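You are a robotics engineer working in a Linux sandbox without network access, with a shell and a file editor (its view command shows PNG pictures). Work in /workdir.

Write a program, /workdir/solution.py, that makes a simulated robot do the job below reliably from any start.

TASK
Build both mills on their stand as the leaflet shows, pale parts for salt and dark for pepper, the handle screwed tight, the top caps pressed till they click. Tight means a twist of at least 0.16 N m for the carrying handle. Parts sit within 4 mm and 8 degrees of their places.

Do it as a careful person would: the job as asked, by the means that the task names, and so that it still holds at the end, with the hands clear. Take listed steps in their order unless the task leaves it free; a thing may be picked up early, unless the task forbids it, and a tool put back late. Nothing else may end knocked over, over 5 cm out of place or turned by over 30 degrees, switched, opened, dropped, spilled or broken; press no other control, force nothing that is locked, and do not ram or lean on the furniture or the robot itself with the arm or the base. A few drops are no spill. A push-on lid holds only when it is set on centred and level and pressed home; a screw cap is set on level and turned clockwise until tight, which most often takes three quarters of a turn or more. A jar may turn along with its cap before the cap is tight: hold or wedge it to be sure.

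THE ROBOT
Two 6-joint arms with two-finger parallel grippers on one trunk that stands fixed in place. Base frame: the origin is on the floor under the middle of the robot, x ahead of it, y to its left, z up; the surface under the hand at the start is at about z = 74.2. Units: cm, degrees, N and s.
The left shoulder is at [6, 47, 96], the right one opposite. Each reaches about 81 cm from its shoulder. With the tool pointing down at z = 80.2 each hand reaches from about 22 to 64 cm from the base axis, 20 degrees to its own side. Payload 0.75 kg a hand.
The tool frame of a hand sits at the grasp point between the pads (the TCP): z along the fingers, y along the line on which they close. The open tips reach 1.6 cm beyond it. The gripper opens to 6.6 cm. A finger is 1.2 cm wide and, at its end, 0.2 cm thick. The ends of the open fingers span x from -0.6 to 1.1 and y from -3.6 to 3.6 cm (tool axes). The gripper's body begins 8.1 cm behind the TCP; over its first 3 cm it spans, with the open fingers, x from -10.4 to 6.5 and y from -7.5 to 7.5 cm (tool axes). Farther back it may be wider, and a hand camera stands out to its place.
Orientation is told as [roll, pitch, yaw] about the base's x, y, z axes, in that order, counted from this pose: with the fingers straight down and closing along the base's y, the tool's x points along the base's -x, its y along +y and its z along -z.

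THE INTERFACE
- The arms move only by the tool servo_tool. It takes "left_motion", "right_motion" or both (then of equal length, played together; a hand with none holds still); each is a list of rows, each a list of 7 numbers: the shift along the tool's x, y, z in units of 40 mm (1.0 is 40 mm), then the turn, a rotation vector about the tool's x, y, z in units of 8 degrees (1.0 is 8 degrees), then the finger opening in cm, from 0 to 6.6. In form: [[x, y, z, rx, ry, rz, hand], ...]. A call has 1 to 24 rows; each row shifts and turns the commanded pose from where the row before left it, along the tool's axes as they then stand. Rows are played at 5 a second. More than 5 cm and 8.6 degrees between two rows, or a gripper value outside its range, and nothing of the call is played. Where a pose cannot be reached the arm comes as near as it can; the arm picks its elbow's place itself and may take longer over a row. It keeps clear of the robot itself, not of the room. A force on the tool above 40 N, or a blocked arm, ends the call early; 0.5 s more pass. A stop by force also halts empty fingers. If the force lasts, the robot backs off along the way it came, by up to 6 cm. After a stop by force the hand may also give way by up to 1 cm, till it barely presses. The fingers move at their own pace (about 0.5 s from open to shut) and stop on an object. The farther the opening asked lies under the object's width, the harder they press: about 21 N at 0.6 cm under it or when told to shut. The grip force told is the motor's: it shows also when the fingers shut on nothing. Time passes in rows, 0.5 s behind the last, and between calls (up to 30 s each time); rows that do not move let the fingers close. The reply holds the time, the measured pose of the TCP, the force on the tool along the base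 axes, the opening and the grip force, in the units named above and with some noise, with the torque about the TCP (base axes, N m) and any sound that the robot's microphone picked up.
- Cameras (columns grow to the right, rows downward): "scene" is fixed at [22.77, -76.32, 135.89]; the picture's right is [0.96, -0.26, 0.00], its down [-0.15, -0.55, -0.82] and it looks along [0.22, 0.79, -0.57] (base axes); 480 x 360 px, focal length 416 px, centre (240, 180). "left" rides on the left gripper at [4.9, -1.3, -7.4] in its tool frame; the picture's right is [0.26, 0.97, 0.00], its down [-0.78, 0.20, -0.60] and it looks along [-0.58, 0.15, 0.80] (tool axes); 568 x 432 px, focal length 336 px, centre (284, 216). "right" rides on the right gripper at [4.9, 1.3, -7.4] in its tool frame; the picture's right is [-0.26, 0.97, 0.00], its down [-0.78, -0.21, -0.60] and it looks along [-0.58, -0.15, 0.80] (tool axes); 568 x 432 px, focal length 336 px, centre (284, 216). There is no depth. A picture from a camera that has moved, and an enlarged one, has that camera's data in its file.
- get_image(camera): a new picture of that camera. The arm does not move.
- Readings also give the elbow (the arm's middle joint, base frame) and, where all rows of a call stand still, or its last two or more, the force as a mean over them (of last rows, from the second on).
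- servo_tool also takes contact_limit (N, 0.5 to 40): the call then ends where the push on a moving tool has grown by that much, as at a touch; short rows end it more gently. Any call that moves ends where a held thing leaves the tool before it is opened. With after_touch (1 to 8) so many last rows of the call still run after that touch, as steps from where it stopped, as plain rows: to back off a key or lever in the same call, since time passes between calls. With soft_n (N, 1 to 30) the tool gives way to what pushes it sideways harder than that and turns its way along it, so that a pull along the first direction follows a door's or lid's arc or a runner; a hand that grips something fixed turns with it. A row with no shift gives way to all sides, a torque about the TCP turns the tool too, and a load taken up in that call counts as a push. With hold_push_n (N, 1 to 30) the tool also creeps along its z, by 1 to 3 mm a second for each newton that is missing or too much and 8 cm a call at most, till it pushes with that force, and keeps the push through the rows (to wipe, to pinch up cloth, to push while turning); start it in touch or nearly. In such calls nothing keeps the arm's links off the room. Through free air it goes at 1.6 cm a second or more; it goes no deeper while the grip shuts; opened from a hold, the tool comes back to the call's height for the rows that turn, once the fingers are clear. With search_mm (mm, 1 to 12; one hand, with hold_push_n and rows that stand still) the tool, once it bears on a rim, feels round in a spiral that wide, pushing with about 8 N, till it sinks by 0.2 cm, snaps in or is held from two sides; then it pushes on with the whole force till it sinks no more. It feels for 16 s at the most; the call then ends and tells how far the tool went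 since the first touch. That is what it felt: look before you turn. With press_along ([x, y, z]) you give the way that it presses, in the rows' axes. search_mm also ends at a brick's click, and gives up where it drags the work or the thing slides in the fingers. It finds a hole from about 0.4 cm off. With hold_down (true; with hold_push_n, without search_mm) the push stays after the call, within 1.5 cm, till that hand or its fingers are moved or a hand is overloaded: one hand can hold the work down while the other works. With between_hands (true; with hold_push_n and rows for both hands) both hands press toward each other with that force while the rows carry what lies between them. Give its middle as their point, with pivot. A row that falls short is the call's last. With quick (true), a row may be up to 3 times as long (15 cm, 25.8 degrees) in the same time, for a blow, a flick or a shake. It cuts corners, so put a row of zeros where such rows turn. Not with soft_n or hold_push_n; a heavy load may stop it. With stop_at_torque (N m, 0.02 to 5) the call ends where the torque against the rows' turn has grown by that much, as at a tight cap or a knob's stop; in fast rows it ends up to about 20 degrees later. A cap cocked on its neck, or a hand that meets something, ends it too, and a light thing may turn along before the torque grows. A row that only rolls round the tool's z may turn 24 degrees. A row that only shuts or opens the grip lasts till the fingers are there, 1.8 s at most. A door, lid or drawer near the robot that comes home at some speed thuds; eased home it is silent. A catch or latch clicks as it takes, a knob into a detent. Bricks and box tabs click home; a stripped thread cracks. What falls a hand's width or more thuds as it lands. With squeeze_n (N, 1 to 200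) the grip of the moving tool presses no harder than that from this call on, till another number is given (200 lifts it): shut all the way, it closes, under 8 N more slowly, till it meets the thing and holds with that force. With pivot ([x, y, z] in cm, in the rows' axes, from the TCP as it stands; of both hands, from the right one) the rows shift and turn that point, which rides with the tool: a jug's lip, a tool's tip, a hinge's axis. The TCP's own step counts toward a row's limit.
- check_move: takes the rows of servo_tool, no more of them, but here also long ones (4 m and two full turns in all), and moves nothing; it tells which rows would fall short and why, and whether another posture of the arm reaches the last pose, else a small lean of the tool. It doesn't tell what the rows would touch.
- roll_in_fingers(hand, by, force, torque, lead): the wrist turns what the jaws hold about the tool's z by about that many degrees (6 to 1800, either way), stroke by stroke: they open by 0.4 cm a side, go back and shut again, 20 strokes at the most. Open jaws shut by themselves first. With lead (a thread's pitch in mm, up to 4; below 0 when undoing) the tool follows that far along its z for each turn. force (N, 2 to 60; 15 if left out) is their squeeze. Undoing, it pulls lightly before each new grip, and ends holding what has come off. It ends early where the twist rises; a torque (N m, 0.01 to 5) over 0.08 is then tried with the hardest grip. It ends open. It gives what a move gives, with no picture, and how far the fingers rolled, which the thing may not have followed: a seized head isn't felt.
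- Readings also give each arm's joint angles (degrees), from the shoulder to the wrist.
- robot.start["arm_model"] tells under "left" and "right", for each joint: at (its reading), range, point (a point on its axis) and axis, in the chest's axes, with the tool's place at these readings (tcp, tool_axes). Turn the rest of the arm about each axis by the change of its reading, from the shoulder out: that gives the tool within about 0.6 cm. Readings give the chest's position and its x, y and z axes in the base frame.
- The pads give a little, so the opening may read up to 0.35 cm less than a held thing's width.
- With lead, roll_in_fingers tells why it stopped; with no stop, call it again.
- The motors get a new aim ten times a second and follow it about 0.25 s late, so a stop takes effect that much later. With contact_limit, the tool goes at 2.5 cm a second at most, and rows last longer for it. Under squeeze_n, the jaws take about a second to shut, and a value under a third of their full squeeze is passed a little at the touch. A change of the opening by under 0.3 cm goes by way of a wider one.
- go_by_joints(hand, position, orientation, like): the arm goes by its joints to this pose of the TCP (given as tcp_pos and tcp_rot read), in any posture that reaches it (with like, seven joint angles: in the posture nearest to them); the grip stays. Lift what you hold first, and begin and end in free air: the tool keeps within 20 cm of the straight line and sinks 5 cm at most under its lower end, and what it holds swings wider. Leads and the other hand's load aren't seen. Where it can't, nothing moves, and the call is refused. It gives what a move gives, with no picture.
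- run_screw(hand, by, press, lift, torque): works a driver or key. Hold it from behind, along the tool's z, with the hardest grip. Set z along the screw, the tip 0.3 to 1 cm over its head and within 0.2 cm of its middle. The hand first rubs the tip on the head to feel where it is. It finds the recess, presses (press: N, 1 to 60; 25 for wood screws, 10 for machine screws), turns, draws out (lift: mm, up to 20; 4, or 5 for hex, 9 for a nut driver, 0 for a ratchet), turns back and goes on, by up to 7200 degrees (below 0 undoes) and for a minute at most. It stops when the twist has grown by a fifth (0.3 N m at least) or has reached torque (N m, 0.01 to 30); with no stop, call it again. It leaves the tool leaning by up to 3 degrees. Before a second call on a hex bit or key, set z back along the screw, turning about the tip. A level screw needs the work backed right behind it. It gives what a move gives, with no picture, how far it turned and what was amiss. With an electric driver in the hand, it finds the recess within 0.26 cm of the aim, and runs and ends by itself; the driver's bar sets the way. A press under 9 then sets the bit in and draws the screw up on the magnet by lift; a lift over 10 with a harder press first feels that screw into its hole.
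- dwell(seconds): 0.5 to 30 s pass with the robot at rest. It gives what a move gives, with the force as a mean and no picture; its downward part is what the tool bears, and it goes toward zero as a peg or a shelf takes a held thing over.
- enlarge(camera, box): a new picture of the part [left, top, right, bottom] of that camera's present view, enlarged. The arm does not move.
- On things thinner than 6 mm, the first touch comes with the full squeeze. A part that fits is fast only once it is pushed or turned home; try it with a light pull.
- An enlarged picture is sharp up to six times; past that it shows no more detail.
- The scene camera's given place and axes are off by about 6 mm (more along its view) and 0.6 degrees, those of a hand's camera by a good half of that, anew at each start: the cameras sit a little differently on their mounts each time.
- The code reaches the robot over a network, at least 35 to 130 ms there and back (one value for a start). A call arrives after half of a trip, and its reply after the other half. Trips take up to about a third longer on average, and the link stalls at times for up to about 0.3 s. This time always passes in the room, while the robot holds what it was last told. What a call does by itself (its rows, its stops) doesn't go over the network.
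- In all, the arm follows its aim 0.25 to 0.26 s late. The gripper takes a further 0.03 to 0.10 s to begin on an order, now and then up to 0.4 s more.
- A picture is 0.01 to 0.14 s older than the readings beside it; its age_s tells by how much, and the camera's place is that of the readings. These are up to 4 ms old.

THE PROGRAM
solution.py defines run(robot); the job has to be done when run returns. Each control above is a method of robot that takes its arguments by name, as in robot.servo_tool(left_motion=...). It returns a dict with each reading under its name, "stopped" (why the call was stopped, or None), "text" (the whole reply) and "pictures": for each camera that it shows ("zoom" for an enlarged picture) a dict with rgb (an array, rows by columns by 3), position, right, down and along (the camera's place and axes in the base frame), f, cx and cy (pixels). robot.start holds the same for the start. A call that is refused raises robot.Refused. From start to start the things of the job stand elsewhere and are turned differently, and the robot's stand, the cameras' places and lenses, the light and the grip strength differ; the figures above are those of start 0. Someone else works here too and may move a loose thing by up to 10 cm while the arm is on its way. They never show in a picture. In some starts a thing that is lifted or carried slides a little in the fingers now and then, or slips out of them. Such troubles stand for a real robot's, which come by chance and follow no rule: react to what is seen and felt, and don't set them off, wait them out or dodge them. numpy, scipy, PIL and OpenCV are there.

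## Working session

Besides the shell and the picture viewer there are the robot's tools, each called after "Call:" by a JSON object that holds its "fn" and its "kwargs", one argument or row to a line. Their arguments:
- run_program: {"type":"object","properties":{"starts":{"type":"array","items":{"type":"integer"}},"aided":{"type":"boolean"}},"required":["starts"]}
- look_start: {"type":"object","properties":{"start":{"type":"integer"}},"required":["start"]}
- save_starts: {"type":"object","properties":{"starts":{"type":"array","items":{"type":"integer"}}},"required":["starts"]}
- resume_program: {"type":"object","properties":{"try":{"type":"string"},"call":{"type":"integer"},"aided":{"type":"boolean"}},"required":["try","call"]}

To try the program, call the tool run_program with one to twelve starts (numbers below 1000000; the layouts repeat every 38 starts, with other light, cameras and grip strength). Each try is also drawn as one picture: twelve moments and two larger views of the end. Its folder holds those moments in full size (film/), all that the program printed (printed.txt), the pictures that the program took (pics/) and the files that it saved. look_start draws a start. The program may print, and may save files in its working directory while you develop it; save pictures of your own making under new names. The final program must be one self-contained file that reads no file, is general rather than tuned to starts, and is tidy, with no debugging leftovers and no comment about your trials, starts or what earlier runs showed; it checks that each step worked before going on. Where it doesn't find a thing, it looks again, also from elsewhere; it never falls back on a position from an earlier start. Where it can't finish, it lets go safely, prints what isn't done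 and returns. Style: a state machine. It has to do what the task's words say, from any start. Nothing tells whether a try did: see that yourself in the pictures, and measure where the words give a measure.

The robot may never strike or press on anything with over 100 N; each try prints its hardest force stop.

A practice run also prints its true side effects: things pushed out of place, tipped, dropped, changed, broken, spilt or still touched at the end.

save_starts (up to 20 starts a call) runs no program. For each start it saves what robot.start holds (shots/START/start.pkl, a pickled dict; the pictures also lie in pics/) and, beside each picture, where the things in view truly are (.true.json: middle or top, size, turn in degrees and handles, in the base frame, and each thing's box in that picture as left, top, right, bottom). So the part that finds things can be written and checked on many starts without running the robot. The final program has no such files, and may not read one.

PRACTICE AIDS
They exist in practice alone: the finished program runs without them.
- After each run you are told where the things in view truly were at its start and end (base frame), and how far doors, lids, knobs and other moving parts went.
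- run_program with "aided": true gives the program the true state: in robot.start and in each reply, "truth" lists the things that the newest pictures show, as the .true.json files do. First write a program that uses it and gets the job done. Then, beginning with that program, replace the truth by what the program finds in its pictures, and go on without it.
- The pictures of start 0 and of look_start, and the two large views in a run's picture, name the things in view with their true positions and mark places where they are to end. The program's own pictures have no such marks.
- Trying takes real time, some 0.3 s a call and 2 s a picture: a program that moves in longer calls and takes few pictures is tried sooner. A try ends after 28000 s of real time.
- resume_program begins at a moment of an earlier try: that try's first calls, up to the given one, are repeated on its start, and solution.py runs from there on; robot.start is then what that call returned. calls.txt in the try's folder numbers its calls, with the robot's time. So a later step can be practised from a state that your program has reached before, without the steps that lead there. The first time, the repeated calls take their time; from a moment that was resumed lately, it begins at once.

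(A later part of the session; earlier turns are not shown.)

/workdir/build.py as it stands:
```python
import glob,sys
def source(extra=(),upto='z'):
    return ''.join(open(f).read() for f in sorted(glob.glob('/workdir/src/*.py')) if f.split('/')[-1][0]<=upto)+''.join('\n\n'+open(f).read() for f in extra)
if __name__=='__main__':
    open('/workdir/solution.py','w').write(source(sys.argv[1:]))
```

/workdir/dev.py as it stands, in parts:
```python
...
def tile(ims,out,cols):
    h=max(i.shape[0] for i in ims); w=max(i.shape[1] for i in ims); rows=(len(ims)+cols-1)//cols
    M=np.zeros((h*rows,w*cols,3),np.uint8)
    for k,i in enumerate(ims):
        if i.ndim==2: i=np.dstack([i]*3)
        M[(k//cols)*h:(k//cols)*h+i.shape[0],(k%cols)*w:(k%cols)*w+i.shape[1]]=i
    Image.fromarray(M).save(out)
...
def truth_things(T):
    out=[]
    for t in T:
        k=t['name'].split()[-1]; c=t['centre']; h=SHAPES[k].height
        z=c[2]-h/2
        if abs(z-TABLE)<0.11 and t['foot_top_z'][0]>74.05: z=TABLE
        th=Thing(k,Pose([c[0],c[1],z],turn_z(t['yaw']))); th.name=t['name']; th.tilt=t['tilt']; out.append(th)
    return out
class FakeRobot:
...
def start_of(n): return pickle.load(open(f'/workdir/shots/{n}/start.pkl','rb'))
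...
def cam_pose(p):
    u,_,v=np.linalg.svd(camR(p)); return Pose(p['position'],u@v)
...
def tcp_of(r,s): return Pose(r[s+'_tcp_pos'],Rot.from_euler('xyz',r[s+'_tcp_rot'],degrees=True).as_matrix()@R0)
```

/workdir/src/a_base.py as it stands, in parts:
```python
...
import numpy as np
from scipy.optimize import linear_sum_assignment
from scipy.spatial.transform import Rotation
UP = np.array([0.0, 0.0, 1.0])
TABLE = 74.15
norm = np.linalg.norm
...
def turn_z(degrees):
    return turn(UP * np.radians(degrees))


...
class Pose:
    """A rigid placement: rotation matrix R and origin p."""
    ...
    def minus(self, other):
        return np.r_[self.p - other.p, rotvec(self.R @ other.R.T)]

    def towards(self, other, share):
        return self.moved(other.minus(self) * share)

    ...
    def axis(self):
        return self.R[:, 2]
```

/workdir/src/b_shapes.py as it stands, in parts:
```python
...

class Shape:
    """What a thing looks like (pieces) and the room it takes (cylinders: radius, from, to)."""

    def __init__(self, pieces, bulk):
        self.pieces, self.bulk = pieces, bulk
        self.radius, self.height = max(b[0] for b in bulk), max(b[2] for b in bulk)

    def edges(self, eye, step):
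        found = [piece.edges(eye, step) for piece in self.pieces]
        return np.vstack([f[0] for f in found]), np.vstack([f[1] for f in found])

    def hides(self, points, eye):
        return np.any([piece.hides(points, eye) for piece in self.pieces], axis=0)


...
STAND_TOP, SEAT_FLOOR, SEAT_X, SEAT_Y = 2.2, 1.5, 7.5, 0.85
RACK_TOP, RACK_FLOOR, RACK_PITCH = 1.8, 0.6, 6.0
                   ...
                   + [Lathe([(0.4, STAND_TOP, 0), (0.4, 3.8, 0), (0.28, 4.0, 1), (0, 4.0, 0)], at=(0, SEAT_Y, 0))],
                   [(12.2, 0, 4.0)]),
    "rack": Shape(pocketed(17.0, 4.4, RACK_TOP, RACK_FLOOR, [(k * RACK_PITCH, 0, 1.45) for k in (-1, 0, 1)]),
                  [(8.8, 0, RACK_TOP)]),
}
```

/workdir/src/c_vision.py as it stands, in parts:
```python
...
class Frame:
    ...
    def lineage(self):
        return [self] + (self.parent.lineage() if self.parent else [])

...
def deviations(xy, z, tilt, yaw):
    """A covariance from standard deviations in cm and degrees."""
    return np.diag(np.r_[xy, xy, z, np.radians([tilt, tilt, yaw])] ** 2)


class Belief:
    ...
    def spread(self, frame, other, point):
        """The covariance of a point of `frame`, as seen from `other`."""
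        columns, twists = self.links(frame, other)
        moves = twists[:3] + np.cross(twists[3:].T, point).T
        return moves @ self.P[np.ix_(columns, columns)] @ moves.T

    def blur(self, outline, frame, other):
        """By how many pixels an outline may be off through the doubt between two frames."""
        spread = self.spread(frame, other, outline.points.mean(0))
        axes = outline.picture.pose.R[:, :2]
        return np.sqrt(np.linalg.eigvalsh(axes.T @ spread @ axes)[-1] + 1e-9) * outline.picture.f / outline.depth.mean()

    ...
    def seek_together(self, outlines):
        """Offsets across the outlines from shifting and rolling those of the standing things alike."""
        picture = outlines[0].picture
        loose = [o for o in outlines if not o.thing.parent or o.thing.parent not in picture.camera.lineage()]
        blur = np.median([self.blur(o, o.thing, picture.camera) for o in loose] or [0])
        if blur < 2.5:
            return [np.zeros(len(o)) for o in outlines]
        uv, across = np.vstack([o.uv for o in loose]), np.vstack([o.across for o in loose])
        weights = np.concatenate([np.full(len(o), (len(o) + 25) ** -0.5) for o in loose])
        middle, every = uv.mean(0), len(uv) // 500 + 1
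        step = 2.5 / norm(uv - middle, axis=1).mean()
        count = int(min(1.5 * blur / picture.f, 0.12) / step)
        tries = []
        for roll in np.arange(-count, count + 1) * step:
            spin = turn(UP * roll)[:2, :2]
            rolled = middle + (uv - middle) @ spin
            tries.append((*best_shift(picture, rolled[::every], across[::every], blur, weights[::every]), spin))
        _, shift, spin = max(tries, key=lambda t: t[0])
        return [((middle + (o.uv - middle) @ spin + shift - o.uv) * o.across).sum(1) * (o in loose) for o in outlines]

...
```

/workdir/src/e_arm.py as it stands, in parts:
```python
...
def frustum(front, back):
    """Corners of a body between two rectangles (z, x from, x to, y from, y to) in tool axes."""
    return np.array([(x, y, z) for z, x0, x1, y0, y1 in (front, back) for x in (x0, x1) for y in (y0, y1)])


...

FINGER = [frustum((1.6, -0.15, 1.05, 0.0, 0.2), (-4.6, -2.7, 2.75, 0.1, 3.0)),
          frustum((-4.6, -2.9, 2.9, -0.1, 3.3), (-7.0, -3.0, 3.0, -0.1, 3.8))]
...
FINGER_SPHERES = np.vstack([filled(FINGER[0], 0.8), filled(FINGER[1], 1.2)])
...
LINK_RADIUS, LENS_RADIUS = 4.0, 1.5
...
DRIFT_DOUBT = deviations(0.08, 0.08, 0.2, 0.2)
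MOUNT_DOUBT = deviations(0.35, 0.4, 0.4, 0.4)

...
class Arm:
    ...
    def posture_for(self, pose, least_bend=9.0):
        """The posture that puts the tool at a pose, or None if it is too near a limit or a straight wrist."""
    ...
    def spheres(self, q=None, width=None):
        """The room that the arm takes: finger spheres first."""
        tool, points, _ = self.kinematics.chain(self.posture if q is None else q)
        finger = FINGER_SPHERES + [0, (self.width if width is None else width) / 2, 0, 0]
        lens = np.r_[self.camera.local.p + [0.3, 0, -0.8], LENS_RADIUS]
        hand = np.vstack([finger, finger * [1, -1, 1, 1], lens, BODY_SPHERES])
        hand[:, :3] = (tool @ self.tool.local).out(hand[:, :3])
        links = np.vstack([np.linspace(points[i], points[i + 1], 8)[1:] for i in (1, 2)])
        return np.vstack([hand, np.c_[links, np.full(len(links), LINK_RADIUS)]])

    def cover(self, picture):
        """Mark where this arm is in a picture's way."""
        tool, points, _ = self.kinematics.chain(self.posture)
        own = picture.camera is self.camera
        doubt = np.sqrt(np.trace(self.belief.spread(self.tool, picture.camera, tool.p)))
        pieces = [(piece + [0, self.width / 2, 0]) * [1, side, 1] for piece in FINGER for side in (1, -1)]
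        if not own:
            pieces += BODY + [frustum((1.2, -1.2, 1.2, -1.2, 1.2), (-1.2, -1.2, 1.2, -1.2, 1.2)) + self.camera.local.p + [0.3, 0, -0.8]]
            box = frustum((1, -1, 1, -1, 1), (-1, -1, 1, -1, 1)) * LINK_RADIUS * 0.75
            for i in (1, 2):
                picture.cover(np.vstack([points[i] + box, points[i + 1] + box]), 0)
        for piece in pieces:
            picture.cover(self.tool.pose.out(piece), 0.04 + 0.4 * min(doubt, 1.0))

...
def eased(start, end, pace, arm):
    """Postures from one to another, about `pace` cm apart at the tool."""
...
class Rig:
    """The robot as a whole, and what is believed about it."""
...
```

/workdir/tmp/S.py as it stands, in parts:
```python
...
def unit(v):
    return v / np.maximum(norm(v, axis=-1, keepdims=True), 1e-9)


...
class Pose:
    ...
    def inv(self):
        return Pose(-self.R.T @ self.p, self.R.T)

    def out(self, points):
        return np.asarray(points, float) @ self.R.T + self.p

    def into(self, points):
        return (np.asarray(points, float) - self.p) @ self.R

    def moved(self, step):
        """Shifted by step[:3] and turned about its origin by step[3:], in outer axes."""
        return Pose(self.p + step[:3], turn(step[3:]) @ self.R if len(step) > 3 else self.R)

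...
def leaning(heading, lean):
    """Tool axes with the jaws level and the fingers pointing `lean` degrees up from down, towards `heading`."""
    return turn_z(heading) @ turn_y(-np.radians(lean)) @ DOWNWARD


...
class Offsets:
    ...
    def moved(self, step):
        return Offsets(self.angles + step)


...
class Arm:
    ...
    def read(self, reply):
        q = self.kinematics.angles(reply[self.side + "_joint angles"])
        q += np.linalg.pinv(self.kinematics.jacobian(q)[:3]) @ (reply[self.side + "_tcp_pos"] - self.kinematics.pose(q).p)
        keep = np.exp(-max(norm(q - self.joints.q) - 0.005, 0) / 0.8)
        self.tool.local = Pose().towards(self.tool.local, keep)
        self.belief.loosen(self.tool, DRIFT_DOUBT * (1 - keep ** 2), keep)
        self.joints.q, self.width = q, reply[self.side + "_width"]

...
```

View /workdir/tmp/m.png

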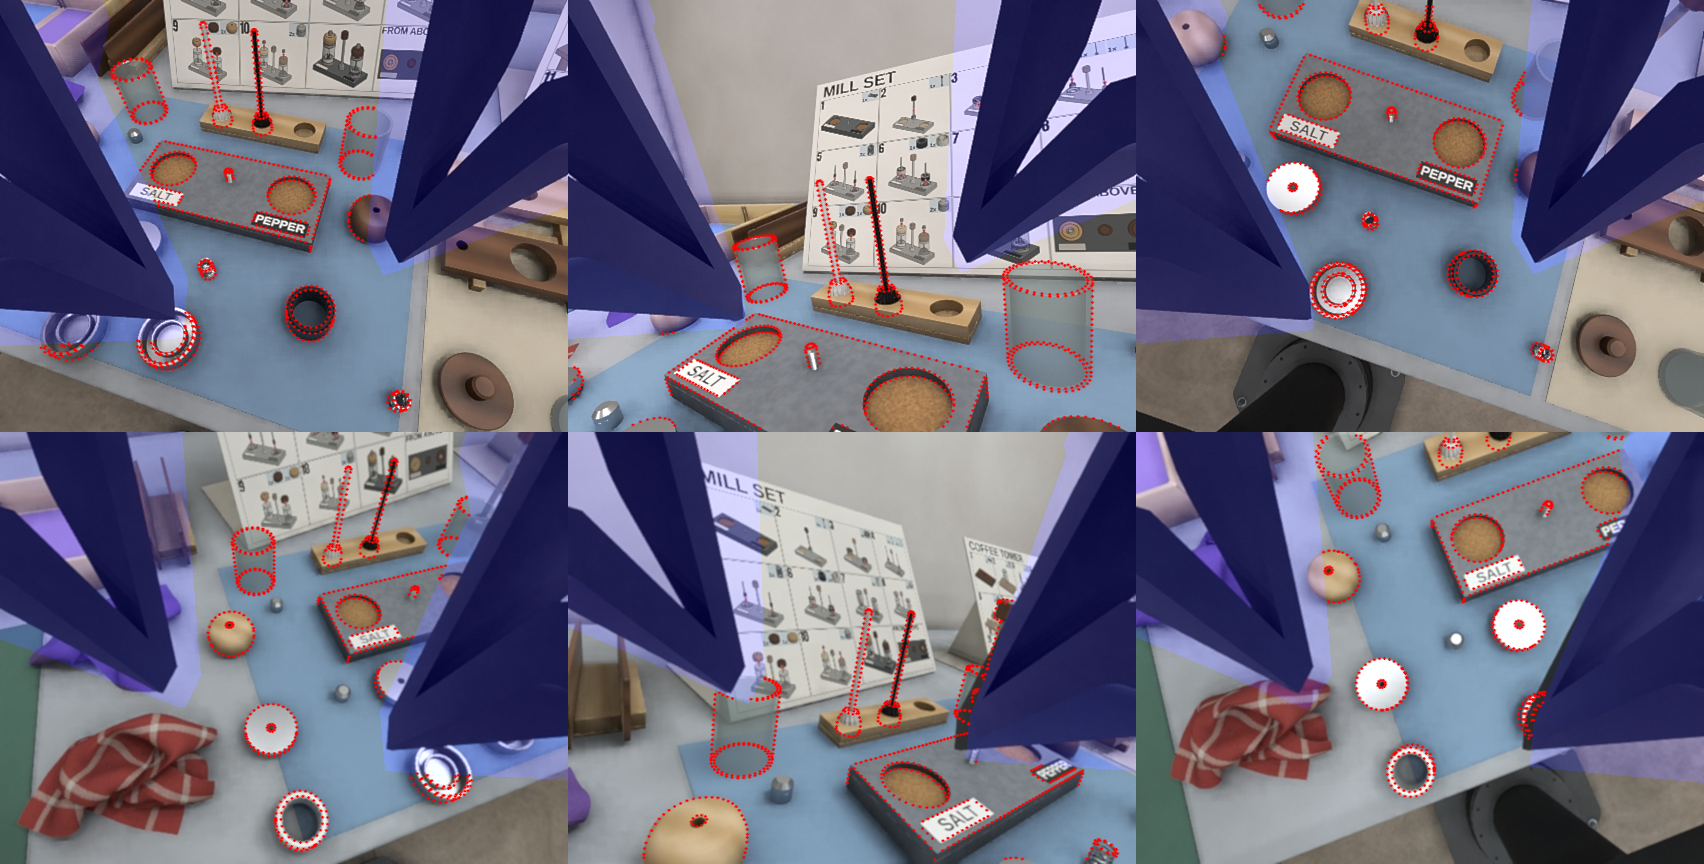

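```bash
cd /workdir && cat > t10.py <<'EOF'
from dev import *
from scipy.optimize import least_squares
from scipy.sparse import lil_matrix
LOG,FI,FR=pickle.load(open('runs/008_start0/log.pkl','rb'))
data=[]
for s,r,p in FI:
    if r[s+'_width']>2.5: data.append((int(s=='right'),s,r,p))
for n in range(1,38):
    st=start_of(n)
    for s in ('left','right'): data.append((len(data)-6,s,st,st['pictures'][s]))
def contour(p):
    g=cv2.GaussianBlur(p['rgb'].astype(np.float32).mean(2),(0,0),0.7); m=(g<62).astype(np.uint8); m=cv2.morphologyEx(m,cv2.MORPH_OPEN,np.ones((3,3),np.uint8))
    c=np.vstack([c[:,0] for c in cv2.findContours(m,cv2.RETR_EXTERNAL,cv2.CHAIN_APPROX_NONE)[0] if len(c)>300]).astype(np.float32)
    gx,gy=cv2.Sobel(g,cv2.CV_32F,1,0),cv2.Sobel(g,cv2.CV_32F,0,1); S_=lambda im,u: cv2.remap(im,u[...,0].astype(np.float32),u[...,1].astype(np.float32),cv2.INTER_LINEAR)
    n=unit(np.c_[S_(gx,c[:,None])[:,0],S_(gy,c[:,None])[:,0]]); t=np.arange(-3,5.1,.25); G=S_(np.hypot(gx,gy),c[:,None]+t[None,:,None]*n[:,None])**4
    return c+n*((G*t).sum(1)/(G.sum(1)+1e-9))[:,None]
from scipy.spatial import cKDTree
C=[contour(d[3]) for d in data]; trees=[cKDTree(c) for c in C]
M=[tcp_of(r,s).inv()@cam_pose(p) for _,s,r,p in data]
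def lines(g):
    A=np.array([g[0],g[1],1.6]);B=np.array([g[2],g[3],1.6])
    return [(A,np.array([g[4],g[5],-1.5])),(B,np.array([g[6],g[7],-2.5])),(np.array([g[8],0,1.6]),np.array([g[2],g[3],1.6]))]
def pts(x,i,t):
    k,s,r,p=data[i]; cam=M[i].moved(x[9+6*k:15+6*k]); out=[];tg=[]
    for sg in (1,-1):
        for li,(a,b) in enumerate(lines(x)):
            P=a+(b-a)*(t if li<2 else t[2:-2:3])[:,None]; 
            f=lambda P:(lambda q:np.array([p['cx']-.5,p['cy']-.5])+p['f']*q[:,:2]/q[:,2:])(cam.into((P+[0,r[s+'_width']/2,0])*[1,sg,1]))
            u=f(P); out.append(u); tg.append(unit(f(P+(b-a)*.01)-u))
    return np.vstack(out),np.vstack(tg)
K=max(d[0] for d in data)+1; x=np.r_[1.05,.2,-.15,0,1.9,1.6,-1.8,.15,1.05,np.zeros(6*K)]; t=np.linspace(.05,1,12)
sig=np.tile([.3,.3,.3,.007,.007,.007],K)
for sc in (20,10,5,3,1.5,1,1):
    tgt=[]
    for i in range(len(data)):
        u,tg=pts(x,i,t); d,j=trees[i].query(u); tgt.append((C[i][j],tg[:,::-1]*[1,-1],(d<4*sc)&(u>2).all(1)&(u<[565,429]).all(1)))
    def res(x):
        o=[((pts(x,i,t)[0]-a)*n).sum(1)*w/sc for i,(a,n,w) in enumerate(tgt)]
        return np.r_[np.concatenate(o),x[9:]/sig*.7,(x[3])*20]
    m=len(tgt[0][0]); J=lil_matrix((m*len(data)+6*K+1,len(x)),dtype=int); J[:,:9]=1
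    for i,d in enumerate(data): J[i*m:(i+1)*m,9+6*d[0]:15+6*d[0]]=1
    for k in range(6*K): J[m*len(data)+k,9+k]=1
    r=least_squares(res,x,jac_sparsity=J,loss='soft_l1',max_nfev=8,x_scale=np.r_[np.ones(9)*.3,sig]); x=r.x
    print(sc,x[:9],np.median(np.abs(r.fun[:m*len(data)]))*sc)
D=x[9:].reshape(-1,6)*[1,1,1,57.3,57.3,57.3]; print(D[:2],D.mean(0),D.std(0))
ims=[]
for i in (0,3,4,7,8,9):
    im=np.clip(255*(data[i][3]['rgb']/255.)**0.55,0,255).astype(np.uint8).copy()
    for u in pts(x,i,t)[0]: cv2.circle(im,tuple(int(v) for v in np.round(u*8)),10,(255,0,0),-1,cv2.LINE_AA,3)
    ims.append(im[60:360])
tile(ims,'tmp/m.png',3)
EOF
time python3 t10.py
```

```text
20 [ 0.72  1.26 -0.23  0.02  1.18  4.18 -1.63  0.41 -5.54] 2.184634259459286
10 [ 0.39  3.16 -0.84  0.34  0.73  5.73 -1.66  0.41  9.5 ] 1.3098734030485915
5 [ 0.3   2.85 -0.52  0.19  0.42  6.27 -1.77  0.49 19.95] 0.2138301372092168
3 [ 0.95  0.14 -0.21  0.07  1.31  2.64 -1.49  0.38 19.76] 0.14815524011982273
1.5 [ 0.9   0.47 -0.21  0.08  1.7   1.23 -1.44  0.36 19.76] 0.1718404335229739
1 [ 0.9   0.41 -0.21  0.07  1.64  1.42 -1.46  0.37 19.76] 0.1312803559476459
1 [ 0.89  0.38 -0.18  0.06  1.59  1.49 -1.46  0.37 19.76] 0.11998337665612088
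[[-0.1  -0.1   0.17  0.61  0.01  0.43]
 [-0.13 -0.    0.1  -0.27 -0.1  -0.02]] [ 0.   -0.11 -0.04 -0.09  0.01 -0.63] [0.28 0.39 0.46 0.63 0.46 2.24]
real	0m16.903s
user	0m16.236s
sys	0m0.387s
```

View /workdir/tmp/m.png

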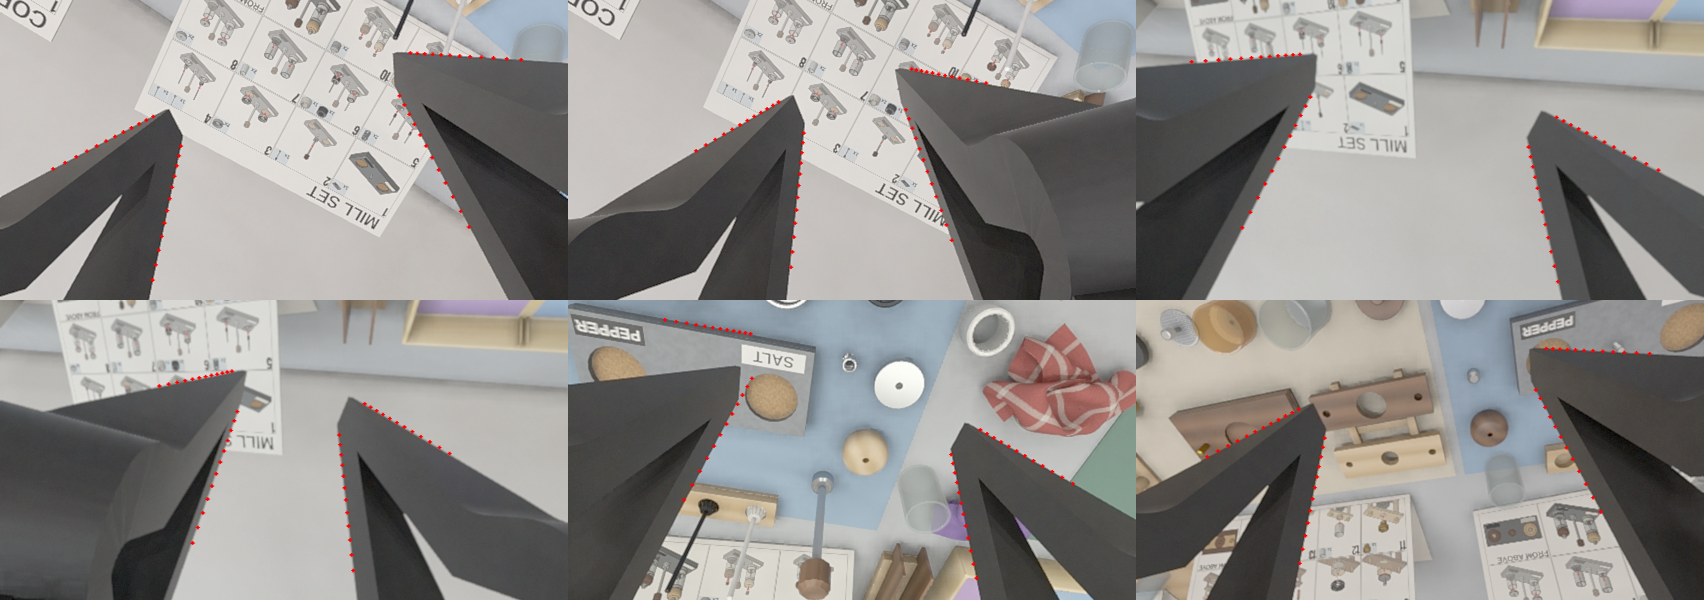

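```bash
cd /workdir && python3 - <<'EOF'
s=open('t10.py').read()
s=s.replace("(np.array([g[8],0,1.6]),np.array([g[2],g[3],1.6]))","(np.array([1.0,g[8],1.6]),np.array([g[2],g[3],1.6]))")
s=s.replace("x=np.r_[1.05,.2,-.15,0,1.9,1.6,-1.8,.15,1.05,","x=np.r_[.95,.3,-.18,0.05,1.65,1.45,-1.46,.37,0.05,")
s=s.replace("tgt.append((C[i][j],tg[:,::-1]*[1,-1],(d<4*sc)&(u>2).all(1)&(u<[565,429]).all(1)))","good=sc>2 or (d<2.5).mean()>0.85; tgt.append((C[i][j],tg[:,::-1]*[1,-1],good&(d<4*sc)&(u>2).all(1)&(u<[565,429]).all(1)))")
s=s.replace("x=r.x\n","x=r.x\n    if sc>4: x[:9]=.95,.3,-.18,0.05,1.65,1.45,-1.46,.37,0.05\n")
s=s.replace("(x[3])*20]","(x[3])*20]").replace("J[:,:9]=1","J[:,:9]=int(sc<4)")
s=s.replace("(20,10,5,3,1.5,1,1)","(20,10,5,5,3,1.5,1,1,1)")
s=s.replace("print(D[:2],D.mean(0),D.std(0))","print(D[:2]); D=D[[0,1]+[d[0] for d,g in zip(data[8:],tgt[8:]) if g[2].any()]]; print(len(D),D.mean(0),D.std(0))")
open('t10.py','w').write(s)
EOF
python3 t10.py
```

```text
20 [ 0.95  0.3  -0.18  0.05  1.65  1.45 -1.46  0.37  0.05] 2.1864631071595504
10 [ 0.95  0.3  -0.18  0.05  1.65  1.45 -1.46  0.37  0.05] 1.135755582275978
5 [ 0.95  0.3  -0.18  0.05  1.65  1.45 -1.46  0.37  0.05] 1.0441465265569643
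5 [ 0.95  0.3  -0.18  0.05  1.65  1.45 -1.46  0.37  0.05] 1.0228625865469032
3 [ 0.82  0.28 -0.17  0.02  1.47  1.56 -1.55  0.38  0.02] 0.27136069438340105
1.5 [ 0.83  0.26 -0.14  0.01  1.48  1.53 -1.56  0.39  0.02] 0.15328157526454492
1 [ 0.84  0.25 -0.14  0.01  1.49  1.52 -1.56  0.39  0.01] 0.1266824127648224
1 [ 0.84  0.25 -0.14  0.01  1.49  1.52 -1.56  0.39  0.01] 0.12696548057256976
1 [ 0.84  0.25 -0.14  0.01  1.49  1.52 -1.56  0.39  0.01] 0.12639982103430536
[[-0.17 -0.16  0.11  0.21  0.01  0.3 ]
 [-0.21  0.06  0.03  0.11 -0.05  0.14]]
69 [ 0.   -0.02  0.02  0.03 -0.    0.  ] [0.24 0.2  0.36 0.22 0.22 0.21]
```

```bash
cd /workdir && python3 - <<'EOF'
s=open('src/b_shapes.py').read()
s=s.replace('''class Shape:
    """What a thing looks like (pieces) and the room it takes (cylinders: radius, from, to)."""

    def __init__(self, pieces, bulk):
        self.pieces, self.bulk = pieces, bulk
        self.radius, self.height = max(b[0] for b in bulk), max(b[2] for b in bulk)
''','''class Wires:
    """Straight edges that hide nothing."""

    def __init__(self, ends):
        self.ends = np.array(ends, float)

    def edges(self, eye, step):
        lines = [np.linspace(a, b, int(norm(b - a) / step) + 3)[1:-1] for a, b in self.ends]
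        return np.vstack(lines), np.vstack([np.tile(line[-1] - line[0], (len(line), 1)) for line in lines])

    def hides(self, points, eye):
        return np.zeros(len(points), bool)


class Shape:
    """What a thing looks like (pieces) and the room it takes (bulk: radius, from, to, and for slabs half x, half y)."""

    def __init__(self, pieces, bulk):
        self.pieces, self.bulk = pieces, np.array([(*b, 0, 0)[:5] for b in bulk], float)
        self.radius, self.height = (self.bulk[:, 0] + norm(self.bulk[:, 3:], axis=1)).max(), self.bulk[:, 2].max()

    def distance(self, points):
        radius, bottom, top = self.bulk[:, :3].T
        out = norm(np.maximum(np.abs(points[:, None, :2]) - self.bulk[:, 3:], 0), axis=2) - radius
        over = np.maximum(bottom - points[:, 2:], points[:, 2:] - top)
        return (np.hypot(np.maximum(out, 0), np.maximum(over, 0)) + np.minimum(np.maximum(out, over), 0)).min(1)

    def spheres(self):
        return np.array([(0, 0, z, radius) for radius, bottom, top in self.bulk[:, :3]
                         for z in np.linspace(bottom, top, int((top - bottom) / max(radius, 1)) + 3)[1:-1]])
''')
s=s.replace("[(12.2, 0, 4.0)]),","[(0.3, 0, STAND_TOP, 10.9, 4.45), (1.25, STAND_TOP, 4.0)]),")
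s=s.replace('''                  [(8.8, 0, RACK_TOP)]),
''','''                  [(0.3, 0, RACK_TOP, 8.2, 1.9)]),
    "open fingers": Shape([Wires([np.array(line) * [1, side, 1] for side in (-1, 1) for line in (
        [(0.84, 3.54, 1.6), (1.49, 4.81, -1.5)], [(-0.14, 3.3, 1.6), (-1.56, 3.68, -2.5)],
        [(0.95, 3.3, 1.6), (-0.1, 3.3, 1.6)])])], [(5.0, 0, 1.0)]),
''')
open('src/b_shapes.py','w').write(s)
s=open('src/c_vision.py').read()
s=s.replace("loose = [o for o in outlines if not o.thing.parent or o.thing.parent not in picture.camera.lineage()]\n        blur = np.median([self.blur(o, o.thing, picture.camera) for o in loose] or [0])","loose = [o for o in outlines if o.thing.parent not in picture.camera.lineage()] or outlines\n        blur = np.median([self.blur(o, o.thing, picture.camera) for o in loose])")
open('src/c_vision.py','w').write(s)
s=open('src/e_arm.py').read()
s=s.replace("MOUNT_DOUBT = deviations(0.35, 0.4, 0.4, 0.4)","MOUNT_DOUBT = deviations(0.27, 0.38, 0.35, 0.35)")
s=s.replace("frustum((1.6, -0.15, 1.05, 0.0, 0.2), (-4.6, -2.7, 2.75, 0.1, 3.0))","frustum((1.6, -0.15, 1.0, 0.0, 0.22), (-4.6, -2.4, 2.4, 0.1, 2.8))")
s=s.replace("""        return np.vstack([hand, np.c_[links, np.full(len(links), LINK_RADIUS)]])
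""","""        return np.vstack([hand, np.c_[links, np.full(len(links), LINK_RADIUS)]])

    def load(self, q):
        \"\"\"The room that the held thing takes.\"\"\"
        if not self.held:
            return np.zeros((0, 4))
        spheres = self.held.shape.spheres()
        return np.c_[(self.kinematics.pose(q) @ self.tool.local @ self.held.local).out(spheres[:, :3]), spheres[:, 3]]
""")
s=s.replace("        self.P[np.ix_","        self.P[np.ix_")
s=s.replace("""        doubt = np.sqrt(np.trace(self.belief.spread(self.tool, picture.camera, tool.p)))""","""        doubt = np.sqrt(np.trace(self.belief.spread(self.tool, picture.camera, tool.p)) / 3)""")
s=s.replace("0.04 + 0.4 * min(doubt, 1.0))","0.03 + min(doubt, 0.5))")
open('src/e_arm.py','w').write(s)
EOF
cat > src/f_plan.py <<'EOF'


# --------------------------------------------------------------------------------------
# Planning grips and ways
# --------------------------------------------------------------------------------------

FINGERTIP = np.array([1.0, 0.0, 1.6])
FINGERS = 2 * len(FINGER_SPHERES)


class Trouble(Exception):
    """A step did not go as it should."""


def gaps(spheres, things):
    """How far each sphere stays from the things and the table."""
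    flat = spheres.reshape(-1, 4)
    distance = flat[:, 2] - TABLE
    for thing in things:
        pose = thing.pose
        near = flat[:, 2] - flat[:, 3] < pose.p[2] + thing.shape.height + thing.shape.radius + 4
        distance[near] = np.minimum(distance[near], thing.shape.distance(pose.into(flat[near, :3])))
    return (distance - flat[:, 3]).reshape(spheres.shape[:-1])


def arm_gap(spheres, others):
    """The least distance between two sets of spheres."""
    return (cdist(spheres[:, :3], others[:, :3]) - spheres[:, 3:] - others[:, 3]).min()


def bearing(vector):
    return np.degrees(np.arctan2(vector[1], vector[0]))


def lifted(pose, height):
    return pose.moved(UP * height)


def backed(pose, distance):
    return pose.moved(-distance * pose.axis)


def hold(lean, height, depth):
    """The tool in a part's frame: fingertips `height` above its base and `depth` beyond its axis."""
    R = leaning(0, lean)
    return Pose(np.array([depth, 0, height]) - R @ FINGERTIP, R)


def awkwardness(postures, arm):
    """What speaks against working finely in these postures."""
    read = np.degrees(np.array(postures) - arm.joints.local.angles)
    return (np.maximum(20 - read[:, 4].min(), 0) / 8) ** 2 + (np.maximum(45 - read[:, 2].min(), 0) / 12) ** 2 \
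        + (np.abs(read[:, 3]).max() / 130) ** 2


def rate(arm, poses, things, touched, width):
    """The cost of taking the tool through poses, where the fingers may come close to `touched`; inf if it cannot."""
    postures = []
    for pose in poses:
        postures.append(arm.posture_for(pose))
        if postures[-1] is None:
            return np.inf
    spheres = np.array([arm.spheres(q, width) for q in postures])
    body = gaps(spheres[:, FINGERS:], things).min()
    fingers = gaps(spheres[:, :FINGERS], [thing for thing in things if thing not in touched]).min()
    if body < 0.35 or fingers < 0.1:
        return np.inf
    return awkwardness(postures, arm) + 1.5 * max(2.2 - body, 0) ** 2 + 2 * max(0.8 - fingers, 0) ** 2


def best_turn(arm, base, poses_at, things, touched, width, spread=70):
    """The cheapest way to stand round a thing's axis: its cost, and the thing's frame turned that way."""
    ahead = bearing(base.R.T @ (base.p - arm.kinematics.shoulder))
    turns = [base @ Pose(R=turn_z(ahead + change)) for change in np.arange(-spread, spread + 1, 10)]
    return min(((rate(arm, poses_at(frame), things, touched, width), frame) for frame in turns), key=lambda pair: pair[0])


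def line(arm, goal, pace=0.8):
    """Postures along the straight way to a pose."""
    start = arm.tool.pose
    count = int(max(norm(goal.p - start.p), np.degrees(norm(goal.minus(start)[3:])) / 3) / pace) + 1
    postures = [arm.posture_for(start.towards(goal, (k + 1) / count), 3.0) for k in range(count)]
    if any(q is None for q in postures):
        raise Trouble("a straight move is out of reach")
    return postures


def raised(arm, q, height):
    """The posture with the tool lifted to a height, drawn in as far as that takes."""
    pose = arm.kinematics.pose(q)
    if pose.p[2] >= height:
        return q
    inward = unit((arm.kinematics.shoulder - pose.p) * [1, 1, 0])
    for pull in range(0, 16, 2):
        higher = arm.posture_for(lifted(pose, height - pose.p[2]).moved(pull * inward))
        if higher is not None:
            return higher
    return q


def route(arm, goal, things, other, pace=2.6):
    """Postures to the goal on the lowest way that keeps clear; None if there is none."""
    start, best = arm.posture, (-0.9, None)
    width = max(arm.width, arm.opening)
    lowest = min(arm.kinematics.pose(q).p[2] for q in (start, goal))
    for height in np.arange(lowest, TABLE + 48, 3.0):
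        stops = [start, raised(arm, start, height), raised(arm, goal, height), goal]
        legs = [(a, b) for a, b in zip(stops, stops[1:]) if a is not b]
        fine = [start] + [q for a, b in legs for q in eased(a, b, 1.5, arm)]
        spheres = np.array([np.vstack([arm.spheres(q, width), arm.load(q)]) for q in fine])
        clear = np.minimum(gaps(spheres, things).min(1), [arm_gap(s, other) - 2 for s in spheres])
        gone = np.r_[0, np.cumsum(norm(np.diff(spheres[:, 0, :3], axis=0), axis=1))]
        wanted = np.minimum(np.minimum(clear[0] + 0.15 * gone, clear[-1] + 0.15 * (gone[-1] - gone)) - 0.3, 2.0)
        spare = (clear - wanted).min()
        if spare > best[0] and clear.min() > min(clear[0], clear[-1], 0.9) - 0.3:
            best = (spare, [q for a, b in legs for q in eased(a, b, pace, arm) + [b]][:-1])
        if spare >= 0:
            break
    return best[1]


def viewing(arm, focus, heading, slope, distance):
    """The tool's pose that has the hand's camera look down at a point, clear of the fingers."""
    R = leaning(heading - 9 * arm.sign * np.cos(np.radians(slope)), 64 - slope)
    sight = turn_z(heading) @ [np.cos(np.radians(slope)), 0, -np.sin(np.radians(slope))]
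    return Pose(focus - distance * sight - R @ arm.camera.local.p, R)
EOF
sed -i 's/^from scipy.optimize import linear_sum_assignment$/from scipy.spatial.distance import cdist/' src/a_base.py
cat > t11.py <<'EOF'
from dev import *
import time
GR={'foot':(0.75,0.1,2.6),'spindle':(10,0.4,.3),'spring':(0.4,0.1,.7),'ring':(1.5,0.1,2.2),'barrel':(4.2,0.3,2.6),'collar':(0.65,0.1,2.6),'head':(0.6,0.2,2.7),'handle':(13.9,0.3,1.5)}
BASE={'foot':1.5,'spindle':1.9,'spring':4.3,'ring':1.9,'barrel':3.3,'collar':9.7,'head':11.3}
for n in range(38):
    st=start_of(n); rig=Rig(FakeRobot(st)); tt={}
    for c in ('scene','left','right'):
        for t in json.load(open(f'shots/{n}/pics/000_{c}.true.json'))['things']: tt[t['name'],tuple(t['centre'])]=t
    T=truth_things(tt.values()); stand=[t for t in T if t.kind=='stand'][0]; out=[]; t0=time.time()
    for kind in ['handle']+list(BASE):
        parts=sorted([t for t in T if t.kind==kind],key=lambda t:-t.pose.p[1]); h,d,r=GR[kind]; w=min(6.6,2*r+2)
        for i,part in enumerate(parts):
            if 'salt' in part.name: i=0
            if 'pepper' in part.name: i=1
            seat=Pose(stand.pose.out([0,SEAT_Y,2.2] if kind=='handle' else [(-1,1)[i]*SEAT_X,SEAT_Y,BASE[kind]]))
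            up=3 if kind in('handle','foot','spindle') else 15.5-BASE[kind]+1
            res=[]
            for arm in rig.arms:
                best=(np.inf,0); pk=np.inf
                for lean in range(15 if kind not in('ring','spring') else 35,70,5):
                    g=hold(lean,h,d)
                    c1,f1=best_turn(arm,Pose(part.pose.p),lambda f:[f@g,backed(f@g,3),backed(f@g,6),lifted(f@g,3)],T,[part],w); pk=min(pk,c1)
                    if c1>best[0] or c1==np.inf: continue
                    O=[t for t in T if t is not part]
                    c2,f2=best_turn(arm,seat,lambda f:[f@g,lifted(f@g,up/2),lifted(f@g,up),backed(f@g,4)],O,[t for t in O if norm((t.pose.p-seat.p)[:2])<1 or t is stand],w)
                    if c1+c2<best[0]: best=(c1+c2,lean)
                res.append((best[0],best[1],arm.side[0],pk))
            b=min(res); out.append('%s%d:%s%d/%.0f'%(kind[:3],i,b[2],b[1],b[0]) if b[0]<np.inf else '**%s%d(%.0f,%.0f|%.0f,%.0f)'%(kind[:3],i,*part.pose.p[:2],res[0][3],res[1][3]))
            part.local=seat
    print(n,*[o for o in out if '**' in o or int(o.split('/')[1])>3 or n<2],flush=True)
print(time.time()-t0)
EOF
time python3 t11.py
```

```text
0 han0:r30/0 foo0:l30/0 foo1:r30/0 spi0:l50/0 spi1:r55/0 spr0:l45/1 spr1:r45/1 rin0:l50/1 rin1:r50/1 bar0:l40/0 bar1:r45/0 col0:l25/0 col1:r30/0 hea0:l25/0 hea1:r20/0
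1 han0:l40/0 foo0:l35/0 foo1:r35/0 spi0:l55/0 spi1:r40/0 spr0:l45/1 spr1:r45/1 rin0:l50/0 rin1:r50/0 bar0:l40/0 bar1:r40/0 col0:l20/0 col1:r15/0 hea0:l25/0 hea1:r15/0
2
3 **spr1(65,-10|inf,inf)
4
5
6
7
8
9
10
11
12 **spi0(66,-0|inf,inf)
13
14
15
16
17 spi1:r65/5
18 **spr0(67,16|inf,inf)
19
20 spi1:l35/6
21
22
23
24
25
26
27
28 **spr1(57,-9|inf,inf)
29 **spi0(66,-0|inf,inf)
30
31
32
33
34 **spr0(64,5|inf,inf)
35 spi1:r50/5
36
37
5.133898496627808
real	3m13.443s
user	3m12.779s
sys	0m0.086s
```

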